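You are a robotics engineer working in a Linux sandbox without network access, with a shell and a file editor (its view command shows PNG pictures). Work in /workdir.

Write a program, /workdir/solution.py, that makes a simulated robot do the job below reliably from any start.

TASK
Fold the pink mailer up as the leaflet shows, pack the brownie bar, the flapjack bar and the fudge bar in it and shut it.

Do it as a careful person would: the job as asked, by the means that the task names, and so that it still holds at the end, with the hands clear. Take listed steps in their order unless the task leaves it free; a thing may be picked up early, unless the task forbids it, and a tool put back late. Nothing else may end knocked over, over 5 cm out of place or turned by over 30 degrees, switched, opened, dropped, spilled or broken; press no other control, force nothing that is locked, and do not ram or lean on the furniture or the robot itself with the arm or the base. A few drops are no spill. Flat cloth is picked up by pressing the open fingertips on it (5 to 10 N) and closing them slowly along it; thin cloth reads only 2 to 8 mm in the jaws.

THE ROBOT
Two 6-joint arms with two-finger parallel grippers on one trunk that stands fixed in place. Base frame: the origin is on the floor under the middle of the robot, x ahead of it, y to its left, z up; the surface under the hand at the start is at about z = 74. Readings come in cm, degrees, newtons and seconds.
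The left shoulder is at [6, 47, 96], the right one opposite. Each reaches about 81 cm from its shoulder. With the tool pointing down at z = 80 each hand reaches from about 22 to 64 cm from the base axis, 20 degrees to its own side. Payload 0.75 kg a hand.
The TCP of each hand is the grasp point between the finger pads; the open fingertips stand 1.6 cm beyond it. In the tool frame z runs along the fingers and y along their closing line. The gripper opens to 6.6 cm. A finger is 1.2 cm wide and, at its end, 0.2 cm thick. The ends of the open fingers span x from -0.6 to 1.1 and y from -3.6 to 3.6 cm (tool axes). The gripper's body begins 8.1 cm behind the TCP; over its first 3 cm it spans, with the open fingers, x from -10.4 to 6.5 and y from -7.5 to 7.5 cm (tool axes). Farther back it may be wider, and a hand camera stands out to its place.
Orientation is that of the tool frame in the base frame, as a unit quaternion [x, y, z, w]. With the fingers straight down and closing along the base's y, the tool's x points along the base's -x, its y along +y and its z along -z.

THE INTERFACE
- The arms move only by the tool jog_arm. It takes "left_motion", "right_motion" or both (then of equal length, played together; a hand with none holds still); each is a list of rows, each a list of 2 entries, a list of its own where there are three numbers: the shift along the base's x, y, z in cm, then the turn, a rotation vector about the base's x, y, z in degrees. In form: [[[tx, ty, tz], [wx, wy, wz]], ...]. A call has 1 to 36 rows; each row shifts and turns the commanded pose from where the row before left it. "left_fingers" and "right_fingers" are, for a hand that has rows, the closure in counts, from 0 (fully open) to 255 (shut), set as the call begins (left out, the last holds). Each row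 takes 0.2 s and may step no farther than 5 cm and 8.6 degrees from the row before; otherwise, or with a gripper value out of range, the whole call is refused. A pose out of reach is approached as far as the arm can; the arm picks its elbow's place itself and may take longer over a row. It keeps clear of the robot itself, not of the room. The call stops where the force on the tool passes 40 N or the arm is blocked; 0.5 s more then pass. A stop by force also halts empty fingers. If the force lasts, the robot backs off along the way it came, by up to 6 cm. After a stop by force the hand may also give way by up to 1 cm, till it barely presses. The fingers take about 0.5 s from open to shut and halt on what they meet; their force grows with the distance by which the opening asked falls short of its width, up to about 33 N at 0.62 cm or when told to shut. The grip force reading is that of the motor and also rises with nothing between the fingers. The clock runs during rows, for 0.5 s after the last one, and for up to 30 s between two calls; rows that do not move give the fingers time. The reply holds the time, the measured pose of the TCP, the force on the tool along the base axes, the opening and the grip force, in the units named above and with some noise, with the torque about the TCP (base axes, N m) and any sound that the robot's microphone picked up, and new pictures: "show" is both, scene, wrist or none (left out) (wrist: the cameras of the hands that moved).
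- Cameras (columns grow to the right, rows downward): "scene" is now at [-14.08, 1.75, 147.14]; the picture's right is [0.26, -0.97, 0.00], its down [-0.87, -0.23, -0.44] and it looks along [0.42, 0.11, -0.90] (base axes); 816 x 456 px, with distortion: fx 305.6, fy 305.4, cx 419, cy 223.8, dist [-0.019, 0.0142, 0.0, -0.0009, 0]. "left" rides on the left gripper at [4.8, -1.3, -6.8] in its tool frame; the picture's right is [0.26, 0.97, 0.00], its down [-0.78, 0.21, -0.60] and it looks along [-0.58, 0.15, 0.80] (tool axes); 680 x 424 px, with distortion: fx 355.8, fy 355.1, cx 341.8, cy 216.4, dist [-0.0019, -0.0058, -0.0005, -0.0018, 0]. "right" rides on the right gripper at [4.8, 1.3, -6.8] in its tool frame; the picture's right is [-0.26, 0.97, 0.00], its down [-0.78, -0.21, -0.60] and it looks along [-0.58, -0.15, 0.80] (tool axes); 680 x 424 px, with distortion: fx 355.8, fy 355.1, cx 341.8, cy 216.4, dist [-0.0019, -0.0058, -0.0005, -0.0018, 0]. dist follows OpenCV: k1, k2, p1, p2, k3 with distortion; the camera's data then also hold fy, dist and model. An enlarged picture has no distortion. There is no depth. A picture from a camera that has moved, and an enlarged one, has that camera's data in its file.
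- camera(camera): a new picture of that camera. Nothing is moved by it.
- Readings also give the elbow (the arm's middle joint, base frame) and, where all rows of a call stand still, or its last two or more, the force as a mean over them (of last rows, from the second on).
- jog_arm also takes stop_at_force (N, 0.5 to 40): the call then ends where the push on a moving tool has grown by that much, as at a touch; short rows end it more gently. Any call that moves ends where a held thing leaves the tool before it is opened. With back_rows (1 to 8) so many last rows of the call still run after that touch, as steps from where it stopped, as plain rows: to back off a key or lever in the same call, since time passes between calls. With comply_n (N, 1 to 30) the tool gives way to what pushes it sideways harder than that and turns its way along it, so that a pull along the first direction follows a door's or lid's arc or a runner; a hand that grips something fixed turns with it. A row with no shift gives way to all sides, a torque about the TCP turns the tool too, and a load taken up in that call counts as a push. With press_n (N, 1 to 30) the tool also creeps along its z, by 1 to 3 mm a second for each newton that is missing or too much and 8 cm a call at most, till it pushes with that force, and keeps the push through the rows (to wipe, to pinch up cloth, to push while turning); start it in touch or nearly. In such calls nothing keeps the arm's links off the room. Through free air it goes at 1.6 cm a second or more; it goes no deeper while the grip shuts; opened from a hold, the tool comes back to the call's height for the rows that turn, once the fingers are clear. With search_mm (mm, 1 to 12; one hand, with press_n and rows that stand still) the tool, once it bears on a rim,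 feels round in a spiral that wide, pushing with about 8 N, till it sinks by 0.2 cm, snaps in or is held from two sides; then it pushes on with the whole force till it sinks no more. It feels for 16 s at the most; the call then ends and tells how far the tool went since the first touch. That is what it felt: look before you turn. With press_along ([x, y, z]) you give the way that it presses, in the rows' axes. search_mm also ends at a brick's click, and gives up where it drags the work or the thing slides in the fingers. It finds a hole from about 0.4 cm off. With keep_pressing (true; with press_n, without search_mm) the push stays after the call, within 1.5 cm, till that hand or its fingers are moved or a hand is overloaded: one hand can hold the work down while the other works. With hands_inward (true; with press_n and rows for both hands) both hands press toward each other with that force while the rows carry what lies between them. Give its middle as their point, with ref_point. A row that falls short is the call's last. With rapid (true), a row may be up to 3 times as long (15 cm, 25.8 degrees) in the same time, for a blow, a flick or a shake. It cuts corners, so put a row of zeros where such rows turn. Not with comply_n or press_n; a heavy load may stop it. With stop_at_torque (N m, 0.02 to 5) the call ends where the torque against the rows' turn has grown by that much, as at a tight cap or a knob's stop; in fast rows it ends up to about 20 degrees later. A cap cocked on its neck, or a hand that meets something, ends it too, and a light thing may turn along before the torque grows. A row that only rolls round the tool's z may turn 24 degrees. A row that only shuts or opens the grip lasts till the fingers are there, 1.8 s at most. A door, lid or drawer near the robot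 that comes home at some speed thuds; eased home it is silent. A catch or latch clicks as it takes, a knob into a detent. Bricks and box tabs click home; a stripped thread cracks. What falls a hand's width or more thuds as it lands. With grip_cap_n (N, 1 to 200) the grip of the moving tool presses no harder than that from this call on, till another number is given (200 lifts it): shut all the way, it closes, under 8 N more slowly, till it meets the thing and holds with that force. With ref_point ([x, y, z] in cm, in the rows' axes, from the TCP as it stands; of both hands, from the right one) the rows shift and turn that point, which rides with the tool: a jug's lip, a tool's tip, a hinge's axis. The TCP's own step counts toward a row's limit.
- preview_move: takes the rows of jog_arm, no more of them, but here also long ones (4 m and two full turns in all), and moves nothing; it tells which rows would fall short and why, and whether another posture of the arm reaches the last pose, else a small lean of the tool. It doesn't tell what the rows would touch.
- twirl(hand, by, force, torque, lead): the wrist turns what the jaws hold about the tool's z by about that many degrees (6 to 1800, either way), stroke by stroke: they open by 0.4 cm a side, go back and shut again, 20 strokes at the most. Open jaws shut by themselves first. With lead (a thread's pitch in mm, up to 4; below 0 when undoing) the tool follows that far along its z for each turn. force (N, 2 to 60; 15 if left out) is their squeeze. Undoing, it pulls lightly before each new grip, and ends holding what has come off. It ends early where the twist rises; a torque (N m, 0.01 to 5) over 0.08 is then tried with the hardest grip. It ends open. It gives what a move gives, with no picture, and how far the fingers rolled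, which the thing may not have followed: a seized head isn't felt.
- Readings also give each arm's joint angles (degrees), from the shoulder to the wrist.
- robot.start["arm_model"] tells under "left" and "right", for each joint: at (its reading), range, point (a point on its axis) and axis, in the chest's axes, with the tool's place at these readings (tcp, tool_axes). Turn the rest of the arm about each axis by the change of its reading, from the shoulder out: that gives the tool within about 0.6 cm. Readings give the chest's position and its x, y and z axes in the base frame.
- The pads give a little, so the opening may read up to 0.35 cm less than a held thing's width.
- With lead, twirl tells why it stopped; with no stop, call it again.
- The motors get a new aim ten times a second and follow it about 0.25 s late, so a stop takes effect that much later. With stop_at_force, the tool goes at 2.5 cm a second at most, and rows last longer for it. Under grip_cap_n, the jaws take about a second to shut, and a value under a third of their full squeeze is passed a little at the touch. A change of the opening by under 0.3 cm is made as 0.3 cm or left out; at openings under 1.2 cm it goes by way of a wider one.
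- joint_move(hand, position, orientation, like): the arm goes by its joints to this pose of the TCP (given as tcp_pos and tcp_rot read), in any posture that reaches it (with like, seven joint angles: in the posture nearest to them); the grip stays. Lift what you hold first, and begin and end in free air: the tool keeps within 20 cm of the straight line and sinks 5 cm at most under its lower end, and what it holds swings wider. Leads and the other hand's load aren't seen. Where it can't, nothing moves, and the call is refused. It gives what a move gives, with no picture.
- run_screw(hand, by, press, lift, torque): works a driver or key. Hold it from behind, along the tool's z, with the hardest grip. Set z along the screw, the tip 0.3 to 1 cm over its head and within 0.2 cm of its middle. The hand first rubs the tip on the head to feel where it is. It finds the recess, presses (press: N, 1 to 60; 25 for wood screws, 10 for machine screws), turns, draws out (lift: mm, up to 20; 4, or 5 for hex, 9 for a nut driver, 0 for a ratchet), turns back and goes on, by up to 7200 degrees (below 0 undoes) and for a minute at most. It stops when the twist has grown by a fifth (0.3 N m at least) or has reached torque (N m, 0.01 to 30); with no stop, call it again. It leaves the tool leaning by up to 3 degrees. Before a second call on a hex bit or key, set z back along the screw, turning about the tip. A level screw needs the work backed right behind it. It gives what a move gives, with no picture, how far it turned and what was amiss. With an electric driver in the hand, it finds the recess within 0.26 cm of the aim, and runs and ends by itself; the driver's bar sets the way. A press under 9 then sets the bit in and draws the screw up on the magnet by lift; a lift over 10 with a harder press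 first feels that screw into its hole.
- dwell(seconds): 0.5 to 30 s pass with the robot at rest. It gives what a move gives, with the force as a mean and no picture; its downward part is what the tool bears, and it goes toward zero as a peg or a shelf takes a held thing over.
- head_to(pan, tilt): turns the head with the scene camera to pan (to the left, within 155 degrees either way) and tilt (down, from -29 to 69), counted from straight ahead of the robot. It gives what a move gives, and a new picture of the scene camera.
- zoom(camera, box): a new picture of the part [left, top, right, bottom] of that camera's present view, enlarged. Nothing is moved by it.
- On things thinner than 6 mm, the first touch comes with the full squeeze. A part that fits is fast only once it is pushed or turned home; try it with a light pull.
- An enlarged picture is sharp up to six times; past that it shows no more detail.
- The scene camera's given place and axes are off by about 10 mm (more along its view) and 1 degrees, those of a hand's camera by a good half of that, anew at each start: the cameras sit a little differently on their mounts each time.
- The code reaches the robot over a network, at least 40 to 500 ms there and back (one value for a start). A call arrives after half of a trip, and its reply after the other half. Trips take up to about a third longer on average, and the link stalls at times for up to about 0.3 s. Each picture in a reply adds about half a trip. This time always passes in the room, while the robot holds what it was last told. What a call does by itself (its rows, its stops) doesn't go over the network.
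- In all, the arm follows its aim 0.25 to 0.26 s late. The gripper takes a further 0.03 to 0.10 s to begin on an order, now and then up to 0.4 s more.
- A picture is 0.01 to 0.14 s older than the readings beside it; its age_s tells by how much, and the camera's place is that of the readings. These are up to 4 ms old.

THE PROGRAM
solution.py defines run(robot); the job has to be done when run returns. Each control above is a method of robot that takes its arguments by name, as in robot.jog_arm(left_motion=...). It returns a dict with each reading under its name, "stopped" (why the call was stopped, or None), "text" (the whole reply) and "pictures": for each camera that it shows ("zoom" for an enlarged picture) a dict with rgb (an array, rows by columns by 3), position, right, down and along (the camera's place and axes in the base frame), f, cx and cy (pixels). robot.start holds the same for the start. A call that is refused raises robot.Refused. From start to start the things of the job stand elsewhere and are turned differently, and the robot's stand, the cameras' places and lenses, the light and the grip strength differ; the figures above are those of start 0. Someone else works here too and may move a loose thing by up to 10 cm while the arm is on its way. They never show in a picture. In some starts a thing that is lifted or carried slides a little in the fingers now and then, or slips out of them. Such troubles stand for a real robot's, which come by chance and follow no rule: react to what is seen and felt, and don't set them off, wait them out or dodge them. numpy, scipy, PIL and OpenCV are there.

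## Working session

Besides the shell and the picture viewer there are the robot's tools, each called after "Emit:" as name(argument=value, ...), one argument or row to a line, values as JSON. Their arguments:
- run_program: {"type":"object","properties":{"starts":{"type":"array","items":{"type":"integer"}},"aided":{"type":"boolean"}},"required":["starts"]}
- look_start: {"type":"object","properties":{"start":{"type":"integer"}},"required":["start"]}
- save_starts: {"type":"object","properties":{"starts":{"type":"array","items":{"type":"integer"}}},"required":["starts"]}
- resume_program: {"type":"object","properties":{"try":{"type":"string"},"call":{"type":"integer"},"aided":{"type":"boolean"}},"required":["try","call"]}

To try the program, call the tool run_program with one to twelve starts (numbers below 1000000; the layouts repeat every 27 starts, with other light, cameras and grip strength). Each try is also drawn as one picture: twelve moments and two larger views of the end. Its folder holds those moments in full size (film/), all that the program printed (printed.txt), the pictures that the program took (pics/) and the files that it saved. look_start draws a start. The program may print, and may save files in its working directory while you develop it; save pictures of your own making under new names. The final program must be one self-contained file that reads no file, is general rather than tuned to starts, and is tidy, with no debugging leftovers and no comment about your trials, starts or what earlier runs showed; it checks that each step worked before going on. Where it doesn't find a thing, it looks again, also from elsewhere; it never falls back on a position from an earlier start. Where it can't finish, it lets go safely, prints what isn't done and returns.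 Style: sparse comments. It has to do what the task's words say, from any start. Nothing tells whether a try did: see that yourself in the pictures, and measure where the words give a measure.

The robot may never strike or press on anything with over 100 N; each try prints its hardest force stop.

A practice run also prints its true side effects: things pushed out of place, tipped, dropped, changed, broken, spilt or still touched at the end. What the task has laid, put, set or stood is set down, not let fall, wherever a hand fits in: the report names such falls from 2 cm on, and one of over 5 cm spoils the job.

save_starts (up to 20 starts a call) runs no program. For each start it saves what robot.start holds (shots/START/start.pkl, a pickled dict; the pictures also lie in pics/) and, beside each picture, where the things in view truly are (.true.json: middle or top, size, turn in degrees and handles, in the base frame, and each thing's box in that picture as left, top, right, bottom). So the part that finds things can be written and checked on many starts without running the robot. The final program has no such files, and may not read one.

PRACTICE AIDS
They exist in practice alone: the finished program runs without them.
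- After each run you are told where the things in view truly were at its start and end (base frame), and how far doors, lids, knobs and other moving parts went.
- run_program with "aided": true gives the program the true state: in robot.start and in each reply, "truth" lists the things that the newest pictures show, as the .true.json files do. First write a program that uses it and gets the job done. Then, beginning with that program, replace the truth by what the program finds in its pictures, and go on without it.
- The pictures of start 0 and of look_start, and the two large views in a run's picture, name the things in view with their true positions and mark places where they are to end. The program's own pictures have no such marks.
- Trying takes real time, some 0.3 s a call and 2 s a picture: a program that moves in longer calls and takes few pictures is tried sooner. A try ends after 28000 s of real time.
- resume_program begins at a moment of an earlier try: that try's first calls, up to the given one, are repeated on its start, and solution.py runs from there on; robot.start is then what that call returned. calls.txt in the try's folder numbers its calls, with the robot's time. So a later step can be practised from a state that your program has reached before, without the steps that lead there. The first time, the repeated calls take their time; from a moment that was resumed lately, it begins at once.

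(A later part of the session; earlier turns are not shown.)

```bash
cd /workdir; wc -l dev/p*.py dev/debug.py; cat dev/build.sh
```

```text
  253 dev/p1_geom.py
  310 dev/p2_vision.py
  225 dev/p3_motion.py
  148 dev/p4_survey.py
  165 dev/p5_fold.py
  183 dev/p6_walls.py
  121 dev/p7_bars.py
   86 dev/p8_lid.py
  201 dev/p9_job.py
  173 dev/debug.py
 1865 total
#!/bin/bash
cd /workdir; cat dev/p[0-9]_*.py > dev/sol.py
if [ -n "$1" ]; then cat dev/sol.py dev/debug.py "$@" > solution.py; else cp dev/sol.py solution.py; fi
```

```bash
cd /workdir/dev; cat p1_geom.py p2_vision.py
```

```text
"""Folds the pink mailer as its leaflet shows, packs the three bars and shuts it.

Lengths are in cm and angles in degrees. The mailer's own frame has its origin under the middle
of its floor, X toward the lid, Y to the left and Z up.
"""
import contextlib
import itertools

import cv2
import numpy as np
from scipy.ndimage import map_coordinates, uniform_filter1d
from scipy.optimize import least_squares, minimize
from scipy.spatial.transform import Rotation

SIDE = {'left': 1, 'right': -1}
TABLE = 74.0
CARD = 0.15
OPEN = 6.6
TIP = np.array([0.25, 0.0, 1.6])
DOWN = np.diag([-1.0, 1.0, -1.0])
BARS = {'brownie': (10.0, 4.5, 1.8), 'fudge': (8.5, 3.5, 1.7), 'flapjack': (10.5, 4.0, 1.7)}


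class Trouble(Exception):
    """A step that could not be brought to its end."""


# ---------------------------------------------------------------- geometry

def vec(*v):
    return np.array(v, float)


def unit(v):
    return np.asarray(v, float) / np.linalg.norm(v)


def sind(a):
    return np.sin(np.radians(a))


def cosd(a):
    return np.cos(np.radians(a))


def rx(a):
    c, s = cosd(a), sind(a)
    return np.array([[1, 0, 0], [0, c, -s], [0, s, c]])


def ry(a):
    c, s = cosd(a), sind(a)
    return np.array([[c, 0, s], [0, 1, 0], [-s, 0, c]])


def rz(a):
    c, s = cosd(a), sind(a)
    return np.array([[c, -s, 0], [s, c, 0], [0, 0, 1]])


def turn(w):
    return cv2.Rodrigues(np.radians(np.asarray(w, float)))[0]


def turn_of(R):
    return Rotation.from_matrix(R).as_rotvec(degrees=True)


def wrap(a, period=360):
    return (a + period / 2) % period - period / 2


def tool_axes(z, y):
    """The tool's axes with the fingers along z and closing as nearly as may be along y."""
    z = unit(z)
    y = unit(np.asarray(y, float) - z * np.dot(y, z))
    return np.c_[np.cross(y, z), y, z]


# ---------------------------------------------------------------- the arms' kinematics

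UPPER, UPPER_BEND, FORE, HAND = 30.585, 11.23, 30.0, 19.97
FLANGE = ry(-90) @ DOWN
JOINT_RANGE = np.array([[-175, 175], [-104, 70], [2, 178], [-175, 175], [-105, 126], [-175, 175]], float)


def forward(hand, q):
    """TCP position and axes, and a point on each joint's axis with that axis."""
    s = SIDE[hand]
    shoulder = vec(6, 47 * s, 96)
    R = rz(-s * q[0])
    axes = [vec(0, 0, -s), R[:, 1], R[:, 1]]
    elbow = shoulder + UPPER * (R @ ry(q[1] + UPPER_BEND))[:, 2]
    R = R @ ry(q[1] + q[2] - 90)
    wrist = elbow + FORE * R[:, 0]
    axes.append(-s * R[:, 0])
    R = R @ rx(-s * q[3]) @ ry(q[4])
    axes += [R[:, 1], -s * R[:, 0]]
    points = np.array([shoulder, shoulder, elbow, elbow, wrist, wrist])
    return wrist + HAND * R[:, 0], R @ rx(-s * q[5]) @ FLANGE, points, np.array(axes)


def inverse(hand, p, R, near):
    """Joint angles for a TCP pose, in the posture nearest to the angles given."""
    s = SIDE[hand]
    w = p - HAND * R[:, 2] - vec(6, 47 * s, 96)
    d = np.linalg.norm(w)
    rise = np.degrees(np.arcsin(w[2] / d))
    a = np.degrees(np.arccos(np.clip((UPPER ** 2 + d * d - FORE ** 2) / (2 * UPPER * d), -1, 1)))
    b = np.degrees(np.arccos(np.clip((FORE ** 2 + d * d - UPPER ** 2) / (2 * FORE * d), -1, 1)))
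    q0, q1 = -s * np.degrees(np.arctan2(w[1], w[0])), 90 - rise - a - UPPER_BEND
    q2 = b - rise + 90 - q1
    M = (rz(-s * q0) @ ry(q1 + q2 - 90)).T @ R @ FLANGE.T
    pitch = np.degrees(np.arccos(np.clip(M[0, 0], -1, 1)))
    roll1 = -s * np.degrees(np.arctan2(M[1, 0], -M[2, 0]))
    roll2 = -s * np.degrees(np.arctan2(M[0, 1], M[0, 2]))
    wrists = [vec(near[3] + wrap(roll1 + k - near[3]), p, near[5] + wrap(roll2 + k - near[5]))
              for k, p in ((0, pitch), (180, -pitch))]
    return np.r_[q0, q1, q2, min(wrists, key=lambda c: np.abs(c - near[3:]).sum())]


def weight_torque(hand, q):
    """Roughly what the arm's own weight puts on each joint, in N m."""
    p, R, points, axes = forward(hand, q)
    parts = ((1, 0.8, (points[0] + points[2]) / 2), (2, 0.85, 0.35 * points[2] + 0.65 * points[4]), (5, 0.6, p - 10 * R[:, 2]))
    return sum((np.arange(6) <= last) * (np.cross(at - points, vec(0, 0, -0.0981 * mass)) * axes).sum(1)
               for last, mass, at in parts)


# ---------------------------------------------------------------- the mailer

def mirrored(half):
    return half + [(x, -y) for x, y in reversed(half)]


def make_panels():
    """name: (parent, a point on the crease, the crease's axis, outline in the flat blank)."""
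    panels = {
        'floor': (None, None, None, mirrored([(-6.1, 9.58), (6.1, 9.58)])),
        'front': ('floor', (-6.1, 0), (0, 1), mirrored([(-11.4, 0.3), (-12.4, 1.1), (-12.4, 9.35), (-6.1, 9.35)])),
        'back': ('floor', (6.1, 0), (0, -1), mirrored([(6.1, 9.35), (12.49, 9.35)])),
        'lid': ('back', (12.49, 0), (0, -1), mirrored([(12.49, 8.75), (24.42, 8.75)])),
        'tuck': ('lid', (24.42, 0), (0, -1),
                 mirrored([(24.42, 8.36), (28.2, 8.36), (29.1, 8.17), (29.75, 7.7), (30.2, 7.0), (30.37, 6.1)])),
    }
    ear = [(6.25, 9.35), (6.25, 14.6), (6.6, 14.95), (10.65, 14.95), (12.0, 12.45), (12.27, 9.35)]
    for hand, s in SIDE.items():
        for name, parent, y, outline in (
                ('outer', 'floor', 9.58, [(-6.12, 9.58), (-6.12, 15.97), (6.12, 15.97), (6.12, 9.58)]),
                ('top', hand + ' outer', 15.97, [(-5.82, 15.97), (-5.8, 16.47), (5.8, 16.47), (5.82, 15.97)]),
                ('inner', hand + ' top', 16.47, [(-5.8, 16.47), (-5.52, 22.6), (5.52, 22.6), (5.8, 16.47)]),
                ('back ear', 'back', 9.35, ear),
                ('front ear', 'front', 9.35, [(-x, y) for x, y in reversed(ear)]),
                ('wing', 'lid', 8.75, [(12.56, 8.75), (12.96, 10.18), (13.84, 11.43), (14.85, 12.46),
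                                       (17.72, 14.35), (22.0, 14.35), (23.87, 8.75)])):
            panels[f'{hand} {name}'] = (parent, (0, s * y), (s, 0), [(x, s * y) for x, y in outline[::s]])
    return panels


PANELS = make_panels()


def rim_samples(outline, spacing=0.7):
    """Points along a panel's outline and the outward direction at each."""
    corners = np.c_[outline, np.zeros(len(outline))]
    points, outward = [], []
    for a, b in zip(corners, np.roll(corners, -1, 0)):
        n = int(np.linalg.norm(b - a) / spacing)
        points += [a + (b - a) * (k + 0.5) / n for k in range(n)]
        outward += [np.cross(vec(0, 0, 1), unit(b - a))] * n
    return np.array(points), np.array(outward)


def bounds(outline):
    """The lines that bound a panel, as rows of an outward normal and a distance."""
    corners = cv2.convexHull(np.float32(outline))[:, 0].astype(float)
    sides = np.roll(corners, -1, 0) - corners
    normals = sides[:, ::-1] * vec(1, -1) / np.linalg.norm(sides, axis=1, keepdims=True)
    return np.c_[normals, (normals * corners).sum(1)]


def within(name, points):
    return (points[:, :2] @ BOUNDS[name][:, :2].T < BOUNDS[name][:, 2]).all(1)


def cut_rim(name):
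    """The part of a panel's rim that is no crease."""
    points, outward = RIMS[name]
    cut = ~np.any([within(other, points + 0.05 * outward) for other in PANELS if other != name], axis=0)
    return points[cut], np.cross(outward[cut], vec(0, 0, 1))


RIMS = {name: rim_samples(panel[3]) for name, panel in PANELS.items()}
BOUNDS = {name: bounds(panel[3]) for name, panel in PANELS.items()}
CUTS = {name: cut_rim(name) for name in PANELS}


class Mailer:
    """Where the mailer lies and how far each crease is folded."""

    def __init__(self, x, y, yaw, folds=None):
        self.x, self.y, self.yaw = x, y, yaw
        self.folds = dict.fromkeys(list(PANELS)[1:], 0.0) | (folds or {})

    def changed(self, shift=(0, 0, 0), folds=None):
        return Mailer(self.x + shift[0], self.y + shift[1], self.yaw + shift[2], self.folds | (folds or {}))

    def way_to(self, other):
        return vec(other.x - self.x, other.y - self.y, wrap(other.yaw - self.yaw))

    @property
    def axes(self):
        return rz(self.yaw)

    def to_base(self, p):
        return vec(self.x, self.y, TABLE) + np.asarray(p, float) @ self.axes.T

    def from_base(self, p):
        return (np.asarray(p, float) - vec(self.x, self.y, TABLE)) @ self.axes

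    def frames(self):
        """For each panel the turn and shift that take it from the flat blank to the base frame."""
        frames = {'floor': (self.axes, vec(self.x, self.y, TABLE + CARD / 2))}
        for name, (parent, pivot, axis, _) in PANELS.items():
            if parent:
                R, t = frames[parent]
                fold, pivot = turn(vec(*axis, 0) * self.folds[name]), vec(*pivot, 0)
                frames[name] = (R @ fold, t + R @ (pivot - fold @ pivot))
        return frames

    def outlines(self):
        return {name: np.array(PANELS[name][3]) @ R[:, :2].T + t for name, (R, t) in self.frames().items()}

    def rim(self, eye):
        """The rims of the faces that are turned toward the eye, with their outward directions."""
        points, outward = [], []
        for name, (R, t) in self.frames().items():
            p = RIMS[name][0] @ R.T + t
            points.append(p + R[:, 2] * CARD / 2 * np.sign(R[:, 2] @ (eye - p[0])))
            outward.append(RIMS[name][1] @ R.T)
        return np.concatenate(points), np.concatenate(outward)

    def cuts(self, eye):
        """Points on the cut edges that the eye can see, and the edges' directions."""
        frames = self.frames()
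        points = np.concatenate([CUTS[name][0] @ R.T + t for name, (R, t) in frames.items()])
        along = np.concatenate([CUTS[name][1] @ R.T for name, (R, t) in frames.items()])
        seen = np.ones(len(points), bool)
        for name, (R, t) in frames.items():
            e, p = (eye - t) @ R, (points - t) @ R
            behind = np.flatnonzero(p[:, 2] * np.sign(e[2]) < -0.1)
            seen[behind] &= ~within(name, e + (p[behind] - e) * e[2] / (e[2] - p[behind, 2:]))
        return points[seen], along[seen]


# ---------------------------------------------------------------- pictures

class Lens:
    """A camera's place (its axes are right, down and along) and its projection."""

    def __init__(self, position, axes, focal, centre, dist):
        self.position, self.axes, self.focal, self.centre, self.dist = position, axes, focal, centre, dist

    @staticmethod
    def of(pic):
        axes = Rotation.from_matrix(np.c_[pic['right'], pic['down'], pic['along']]).as_matrix()
        dist = pic.get('dist')
        return Lens(vec(*pic['position']), axes, vec(pic['f'], pic.get('fy') or pic['f']),
                    vec(pic['cx'], pic['cy']), np.zeros(5) if dist is None else vec(*dist))

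    def placed(self, position, axes):
        return Lens(position, axes, self.focal, self.centre, self.dist)

    def nudged(self, x):
        return self.placed(self.position + x[:3], turn(x[3:6]) @ self.axes)

    def depth(self, points):
        return (points - self.position) @ self.axes[:, 2]

    def project(self, points):
        p = (np.atleast_2d(points) - self.position) @ self.axes
        x, y = np.clip(p[:, :2] / np.maximum(p[:, 2:], 0.5), -50, 50).T
        k1, k2, p1, p2, k3 = self.dist
        r2 = np.minimum(x * x + y * y, 3.0)
        gain = 1 + r2 * (k1 + r2 * (k2 + r2 * k3))
        bent = np.c_[x * gain + 2 * p1 * x * y + p2 * (r2 + 2 * x * x), y * gain + p1 * (r2 + 2 * y * y) + 2 * p2 * x * y]
        return bent * self.focal + self.centre

    def on_level(self, pixels, z):
        """Where the rays through these pixels meet the height z."""
        K = np.array([[self.focal[0], 0, self.centre[0]], [0, self.focal[1], self.centre[1]], [0, 0, 1]])
        xy = cv2.undistortPoints(np.asarray(pixels, float).reshape(-1, 1, 2), K, self.dist).reshape(-1, 2)
        rays = np.c_[xy, np.ones(len(xy))] @ self.axes.T
        return self.position + rays * ((z - self.position[2]) / np.minimum(rays[:, 2:], -1e-3))


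def ramp(v, low, high):
    return np.clip((v - low) / (high - low), 0, 1)


class Picture:
    """A picture with maps of what looks like pink card, like wood and like the black robot."""

    def __init__(self, pic):
        self.rgb = np.asarray(pic['rgb'])
        self.lens = Lens.of(pic)
        self.size = vec(*self.rgb.shape[1::-1])
        smooth = cv2.GaussianBlur(self.rgb.astype(np.float32), (0, 0), 0.9)
        log = np.log(smooth + 8)
        self.red, self.blue = log[..., 0] - log[..., 1], log[..., 2] - log[..., 1]
        self.bright, self.white = smooth.max(2), np.maximum(log.min(2), 4)
        magenta = self.red + self.blue
        self.pink = ramp(magenta, 0.0, 0.13) * ramp(self.blue, -0.34, -0.2) * ramp(self.bright, 55, 85)
        self.wood = ramp(-magenta, -0.08, 0.0) * np.maximum(ramp(-self.blue, 0.16, 0.26) * ramp(self.bright, 45, 70), ramp(self.bright, 120, 150))

    def inside(self, pixels, margin=3):
        return ((pixels > margin) & (pixels < self.size - 1 - margin)).all(-1)


def sample(image, pixels):
    return map_coordinates(image, [pixels[..., 1], pixels[..., 0]], order=1, mode='nearest')


def fill(shape, lens, polygons):
    mask = np.zeros(shape, np.uint8)
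    for polygon in polygons:
        if lens.depth(polygon).min() > 1:
            cv2.fillPoly(mask, [np.round(lens.project(polygon) * 8).astype(np.int32)], 255, shift=3)
    return mask


def open_rim(picture, lens, mailer):
    """The rim points that should show against the table: their indices, pixels, normals and pixels to the cm."""
    points, outward = mailer.rim(lens.position)
    along = np.roll(points, -1, 0) - points
    along = np.where(np.abs((outward * np.roll(outward, -1, 0)).sum(1, keepdims=True)) > 0.9999,
                     along, points - np.roll(points, 1, 0))
    pixels = lens.project(points)
    tangent = lens.project(points + 0.05 * along) - pixels
    normal = np.c_[-tangent[:, 1], tangent[:, 0]] / (np.linalg.norm(tangent, axis=1, keepdims=True) + 1e-9)
    normal *= np.sign((normal * (lens.project(points + 0.05 * outward) - pixels)).sum(1, keepdims=True))
    mask = fill(picture.pink.shape, lens, mailer.outlines().values())
    scale = lens.focal[0] / np.maximum(lens.depth(points), 1)
    clear = (0.3 * scale).clip(3, 12)[:, None]
    free = (sample(mask, pixels + normal * clear) == 0) & (sample(mask, pixels + normal * 2 * clear) == 0)
    index = np.flatnonzero(free & picture.inside(pixels) & (lens.depth(points) > 3))
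    return index, pixels[index], normal[index], scale[index]


def find_rim(picture, lens, mailer, reach):
    """Finds the mailer's silhouette within reach (cm) of where it is expected.

    Returns the indices of the rim points that were found, their pixels, and normals as long as one over the tolerance.
    """
    index, pixels, normal, scale = open_rim(picture, lens, mailer)
    if not len(index):
        return index, pixels, normal
    reach = (reach * scale).clip(3, 140)[:, None]
    steps = np.arange(-int(reach.max()) - 10, reach.max() + 10.1, 0.5)
    line = pixels[:, None] + steps[:, None] * normal[:, None]
    pink = uniform_filter1d(sample(picture.pink, line), 5, axis=1)
    wood = uniform_filter1d(sample(picture.wood, line) * picture.inside(line, 1), 7, axis=1)
    score = (np.roll(pink, 4, 1) - np.roll(pink, -4, 1)) * np.roll(pink, 8, 1) * np.maximum(
        np.roll(wood, -8, 1), np.roll(wood, -14, 1))
    score *= (np.abs(steps) <= reach)
    best = (score * (1 - 0.4 * np.abs(steps) / reach)).argmax(1)
    rows = np.arange(len(index))
    window = np.clip(best[:, None] + np.arange(-5, 6), 0, len(steps) - 1)
    weight = score[rows[:, None], window].clip(0) ** 2 + 1e-9
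    offset = (weight * steps[window]).sum(1, keepdims=True) / weight.sum(1, keepdims=True)
    good = score[rows, best] > 0.45
    return index[good], (pixels + offset * normal)[good], (normal / np.maximum(reach / 4, 1))[good]


def agreement(picture, lens, mailer, within=0.25):
    """How many rim points show where they are expected, and how many plainly do not."""
    _, pixels, normal, scale = open_rim(picture, lens, mailer)
    step = normal * np.maximum(within * scale, 3)[:, None]
    seen = picture.inside(pixels + step) & picture.inside(pixels - step)
    (pink_in, wood_in), (pink_out, wood_out) = ((sample(picture.pink, p) > 0.5, sample(picture.wood, p) > 0.5)
                                                for p in (pixels - step, pixels + step))
    return vec((seen & pink_in & wood_out).sum(), (seen & (wood_in & wood_out | pink_in & pink_out)).sum())


def fit_rims(pictures, model, x, prior, reaches):
    """Fits x so that the mailer's silhouette matches in all pictures.

    model(x) gives a (lens, mailer) for each picture and prior(x) further residuals. Returns x
    and the counts of the rim points that agree and that do not.
    """
    for reach in reaches:
        found = [find_rim(picture, lens, mailer, reach) for picture, (lens, mailer) in zip(pictures, model(x))]

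        def residuals(x):
            miss = np.concatenate([((lens.project(mailer.rim(lens.position)[0][index]) - pixels) * normal).sum(1)
                                   for (lens, mailer), (index, pixels, normal) in zip(model(x), found)])
            return np.r_[np.sign(miss) * np.sqrt(np.log1p(miss * miss)), prior(x)]

        x = least_squares(residuals, x, max_nfev=12, xtol=1e-4, ftol=1e-4).x
    return x, sum(agreement(picture, *view) for picture, view in zip(pictures, model(x)))


def place_mailer(picture, mailer, reaches):
    x, counts = fit_rims([picture], lambda x: [(picture.lens, mailer.changed(x))], np.zeros(3), lambda x: x / 3, reaches)
    return mailer.changed(x), counts


def search_mailer(picture, mailer, yaws):
    """Searches the whole table for the place where the mailer, folded as it is, covers most pink and least wood."""
    lens, cell, corner, shape = picture.lens, 0.5, vec(-10, -70), (200, 280)
    grid = np.dstack([*(np.indices(shape) * cell + corner[:, None, None]), np.full(shape, TABLE)])
    pixels = lens.project(grid.reshape(-1, 3)).reshape(*shape, 2)
    evidence = ((sample(picture.pink, pixels) - sample(picture.wood, pixels)) * picture.inside(pixels)).astype(np.float32)
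    best = -np.inf, 0, mailer
    for yaw in yaws:
        shadow = np.zeros((181, 181), np.uint8)
        for outline in Mailer(mailer.x, mailer.y, yaw, mailer.folds).outlines().values():
            rays = outline - lens.position
            cast = (lens.position + rays * (TABLE - lens.position[2]) / rays[:, 2:])[:, :2]
            cv2.fillPoly(shadow, [np.round(((cast - vec(mailer.x, mailer.y)) / cell + 90)[:, ::-1] * 8).astype(np.int32)], 1, shift=3)
        score = cv2.filter2D(evidence, -1, np.float32(shadow), borderType=cv2.BORDER_CONSTANT)
        if score.max() > best[0]:
            place = corner + cell * vec(*np.unravel_index(score.argmax(), shape))
            best = score.max(), score.max() / shadow.sum(), Mailer(*place, yaw, mailer.folds)
    return best[1:]


class Likeness:
    """Tells how well a mailer matches a picture: by the pink that it covers and by the lines along its cut edges."""

    def __init__(self, picture, blur):
        self.picture, self.lens = picture, picture.lens
        self.evidence = picture.pink - picture.wood
        image = cv2.GaussianBlur(np.log(picture.rgb.astype(np.float32) + 20), (0, 0), 0.7)
        gx, gy = (cv2.Sobel(image, -1, *d) / 8 for d in ((1, 0), (0, 1)))
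        xx, xy, yy = (cv2.GaussianBlur(g.mean(2), (0, 0), 1.0) for g in (gx * gx, gx * gy, gy * gy))
        contrast = np.hypot(xx - yy, 2 * xy) + 1e-9
        white = cv2.dilate(ramp(cv2.morphologyEx(image[..., 1], cv2.MORPH_TOPHAT, np.ones((7, 7))), 0.06, 0.16), np.ones((3, 3)))
        strength = ramp(np.sqrt(contrast), 0.012, 0.04) * (cv2.erode(picture.bright, np.ones((9, 9))) > 45) * (0.6 + 2 * white) / contrast
        self.lines = [cv2.GaussianBlur(g * strength, (0, 0), blur) * np.hypot(1, blur / 1.7) for g in (xx - yy, 2 * xy)]

    def __call__(self, mailer):
        points, along = mailer.cuts(self.lens.position)
        pixels = self.lens.project(points)
        dx, dy = (self.lens.project(points + 0.7 * along) - pixels).T
        length = np.hypot(dx, dy) + 1e-9
        line = ((dy * dy - dx * dx) * sample(self.lines[0], pixels) - 2 * dx * dy * sample(self.lines[1], pixels)) / length ** 2
        covered = fill(self.evidence.shape, self.lens, mailer.outlines().values())
        return cv2.mean(self.evidence, covered)[0] * cv2.countNonZero(covered) + 4 * (
            (line.clip(0) - 0.25) * length * self.picture.inside(pixels)).sum()


SPANS = {'back': (0, 110), 'front': (0, 120), 'ear': (-45, 130), 'outer': (0, 95), 'top': (0, 100), 'inner': (0, 120),
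         'lid': (0, 95), 'tuck': (0, 130), 'wing': (-20, 130)}


def match_folds(picture, mailer, names):
    """Searches the mailer's place close by, and all angles of the folds named, for the best likeness."""
    def best(candidates):
        return max(candidates, key=likeness)

    for blur, reach, wide in ((4, 1.6, True), (2, 0.6, True), (0.8, 0.2, False)):
        likeness = Likeness(picture, blur)
        for way in np.diag([1, 1, 4]):
            mailer = best(mailer.changed(way * d) for d in np.linspace(-reach, reach, 9))
        for name in names:
            low, high = SPANS[name.split()[-1]]
            angles = np.arange(low, high + 1, 1.5 * blur) if wide else np.clip(mailer.folds[name] + np.arange(-4, 4.1, 0.8), low, high)
            mailer = best(mailer.changed(folds={name: angle}) for angle in [mailer.folds[name], *angles])
    return mailer


def fit_bar(picture, name, frame, spread):
    """Fits x so that the edges of a bar's top and of its label match; frame(x) gives the axes and the middle of that top."""
    t = np.linspace(-0.4, 0.4, 12)
    edges = np.array([np.c_[u + 0 * t, t, 0 * t] for u in (-0.5, -0.35, 0.35, 0.5)] + [np.c_[t, v + 0 * t, 0 * t] for v in (-0.5, 0.5)])
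    edges, across = edges * BARS[name], np.eye(3)[[0, 0, 0, 0, 1, 1], None]

    def cost(x):
        R, middle = frame(x)
        a, b = (picture.lens.project((edges + d * across).reshape(-1, 3) @ R.T + middle) for d in (-blur, blur))
        steps = np.array([(sample(image, a) - sample(image, b)) * picture.inside(a) * picture.inside(b) for image in images])
        return 0.02 * np.sum((x / spread) ** 2) - np.tanh(2 * np.linalg.norm(steps.reshape(3, 6, -1).mean(2), axis=0)) @ vec(1, 2, 2, 1, 1.5, 1.5)

    x = np.zeros(len(spread))
    scale = picture.lens.focal[0] / picture.lens.depth(frame(x)[1])
    for blur in np.maximum((0.35, 0.15, 0.07), 1 / scale):
        images = [cv2.GaussianBlur(image, (0, 0), 0.8 * blur * scale) for image in (picture.red, picture.blue, 0.4 * picture.white)]
        x = min((x + blur * spread * d for d in itertools.product((0, -3, -1.5, 1.5, 3), repeat=3)), key=cost)
        x = minimize(cost, x, method='Nelder-Mead', options={'initial_simplex': x + blur * np.r_[[0 * spread], np.diag(spread)], 'xatol': 0.01}).x
    return x


def find_bar(picture, name):
    """Searches the table for a white label between ends of a bar's colour. Returns its x, y and yaw, or None."""
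    length, width, height = BARS[name]
    wood = min(np.median(np.r_[picture.red[(picture.blue < -0.3) & (picture.bright > 70)], 0.2]), 0.34)
    colours = {'brownie': ramp(picture.red - wood, 0.09, 0.17) * ramp(-picture.blue, 0.18, 0.28),
               'fudge': ramp(-picture.red, 0.15, 0.35), 'flapjack': ramp(-picture.blue, 0.62, 0.8)}
    cell, corner, shape = 0.35, vec(10, -66), (190, 378)
    grid = np.dstack([*(np.indices(shape) * cell + corner[:, None, None]), np.full(shape, TABLE + height)]).reshape(-1, 3)
    pixels = picture.lens.project(grid)
    seen = picture.inside(pixels) & (picture.lens.depth(grid) > 2)
    white = np.float32(sample(picture.white, pixels)).reshape(shape)
    ends = np.float32(sample(2 * colours[name] - sum(colours.values()), pixels) * seen).reshape(shape)
    offsets = np.moveaxis(np.indices((41, 41)) - 20, 0, -1) * cell
    best = 0.0, None
    for yaw in range(0, 180, 6):
        u, v = np.moveaxis(np.abs(offsets @ rz(yaw)[:2, :2]), -1, 0)
        middle, top = (u < 0.35 * length) & (v < width / 2), (u < length / 2) & (v < width / 2)
        around = (u < length / 2) & (v < width / 2 + 0.8) & ~middle
        label, beside, colour = (cv2.filter2D(image, -1, zone / np.float32(zone.sum()))
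                                 for image, zone in ((white, middle), (white, around), (ends, top & ~middle)))
        score = ramp(label - beside, 0.05, 0.7) * colour
        if score.max() > best[0]:
            best = score.max(), vec(*(corner + cell * vec(*np.unravel_index(score.argmax(), shape))), yaw)
    find_bar.score = best[0]
    if best[0] < 0.22:
        return None
    bar = best[1]
    return bar + fit_bar(picture, name, lambda x: (rz(bar[2] + x[2]), vec(*(bar + x)[:2], TABLE + height)), vec(1, 1, 12))


def finger_outline():
    """Points on the silhouette of the open fingers as a hand's camera sees it, with tangents."""
    points, tangents = [], []
    for s in (1, -1):
        corners = np.array([(1.47, 1.63, -1.9), (0.75, 0.16, 1.6), (0.75, 0, 1.6), (-0.25, 0, 1.6), (-1.46, 0.32, -1.9)])
        corners[:, 1] = s * (corners[:, 1] + OPEN / 2)
        for a, b, n in zip(corners, corners[1:], (10, 2, 8, 10)):
            points += [a + (b - a) * (k + 0.5) / n for k in range(n)]
            tangents += [s * (b - a)] * n
    return np.array(points), np.array(tangents)


def fit_mount(picture, lens):
    """Corrects a hand camera's place in its tool frame by where the open fingers show."""
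    points, tangents = finger_outline()

    def expected(lens):
        pixels = lens.project(points)
        t = lens.project(points + 0.01 * tangents) - pixels
        return pixels, np.c_[-t[:, 1], t[:, 0]] / np.linalg.norm(t, axis=1, keepdims=True)

    blurred = cv2.GaussianBlur(np.log(picture.bright + 25), (0, 0), 3)
    normal = expected(lens)[1]
    shifts = np.array(list(itertools.product(np.arange(-1.8, 1.9, 0.2), repeat=3)))
    pixels = lens.project((points - shifts[:, None]).reshape(-1, 3)).reshape(len(shifts), -1, 2)
    contrast = (sample(blurred, pixels + 7 * normal) - sample(blurred, pixels - 7 * normal)).mean(1)
    x = np.r_[shifts[contrast.argmax()], 0, 0, 0]
    for reach in (16, 10, 6, 4):
        pixels, normal = expected(lens.nudged(x))
        steps = np.arange(-reach, reach + 0.1, 0.25)
        slope = np.gradient(sample(picture.bright, pixels[:, None] + steps[:, None] * normal[:, None]), axis=1)
        slope = uniform_filter1d(slope, 5, axis=1)
        edge, seen = pixels + steps[slope.argmax(1), None] * normal, slope.max(1) > 1.2

        def residuals(x):
            return np.r_[((lens.nudged(x).project(points) - edge) * normal).sum(1)[seen] / 0.5, x[:3] / 0.5, x[3:] / 0.4]

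        result = least_squares(residuals, x, loss='soft_l1', f_scale=2)
        x = result.x
    return lens.nudged(x), int((np.abs(result.fun[:-6]) < 3).sum())
```

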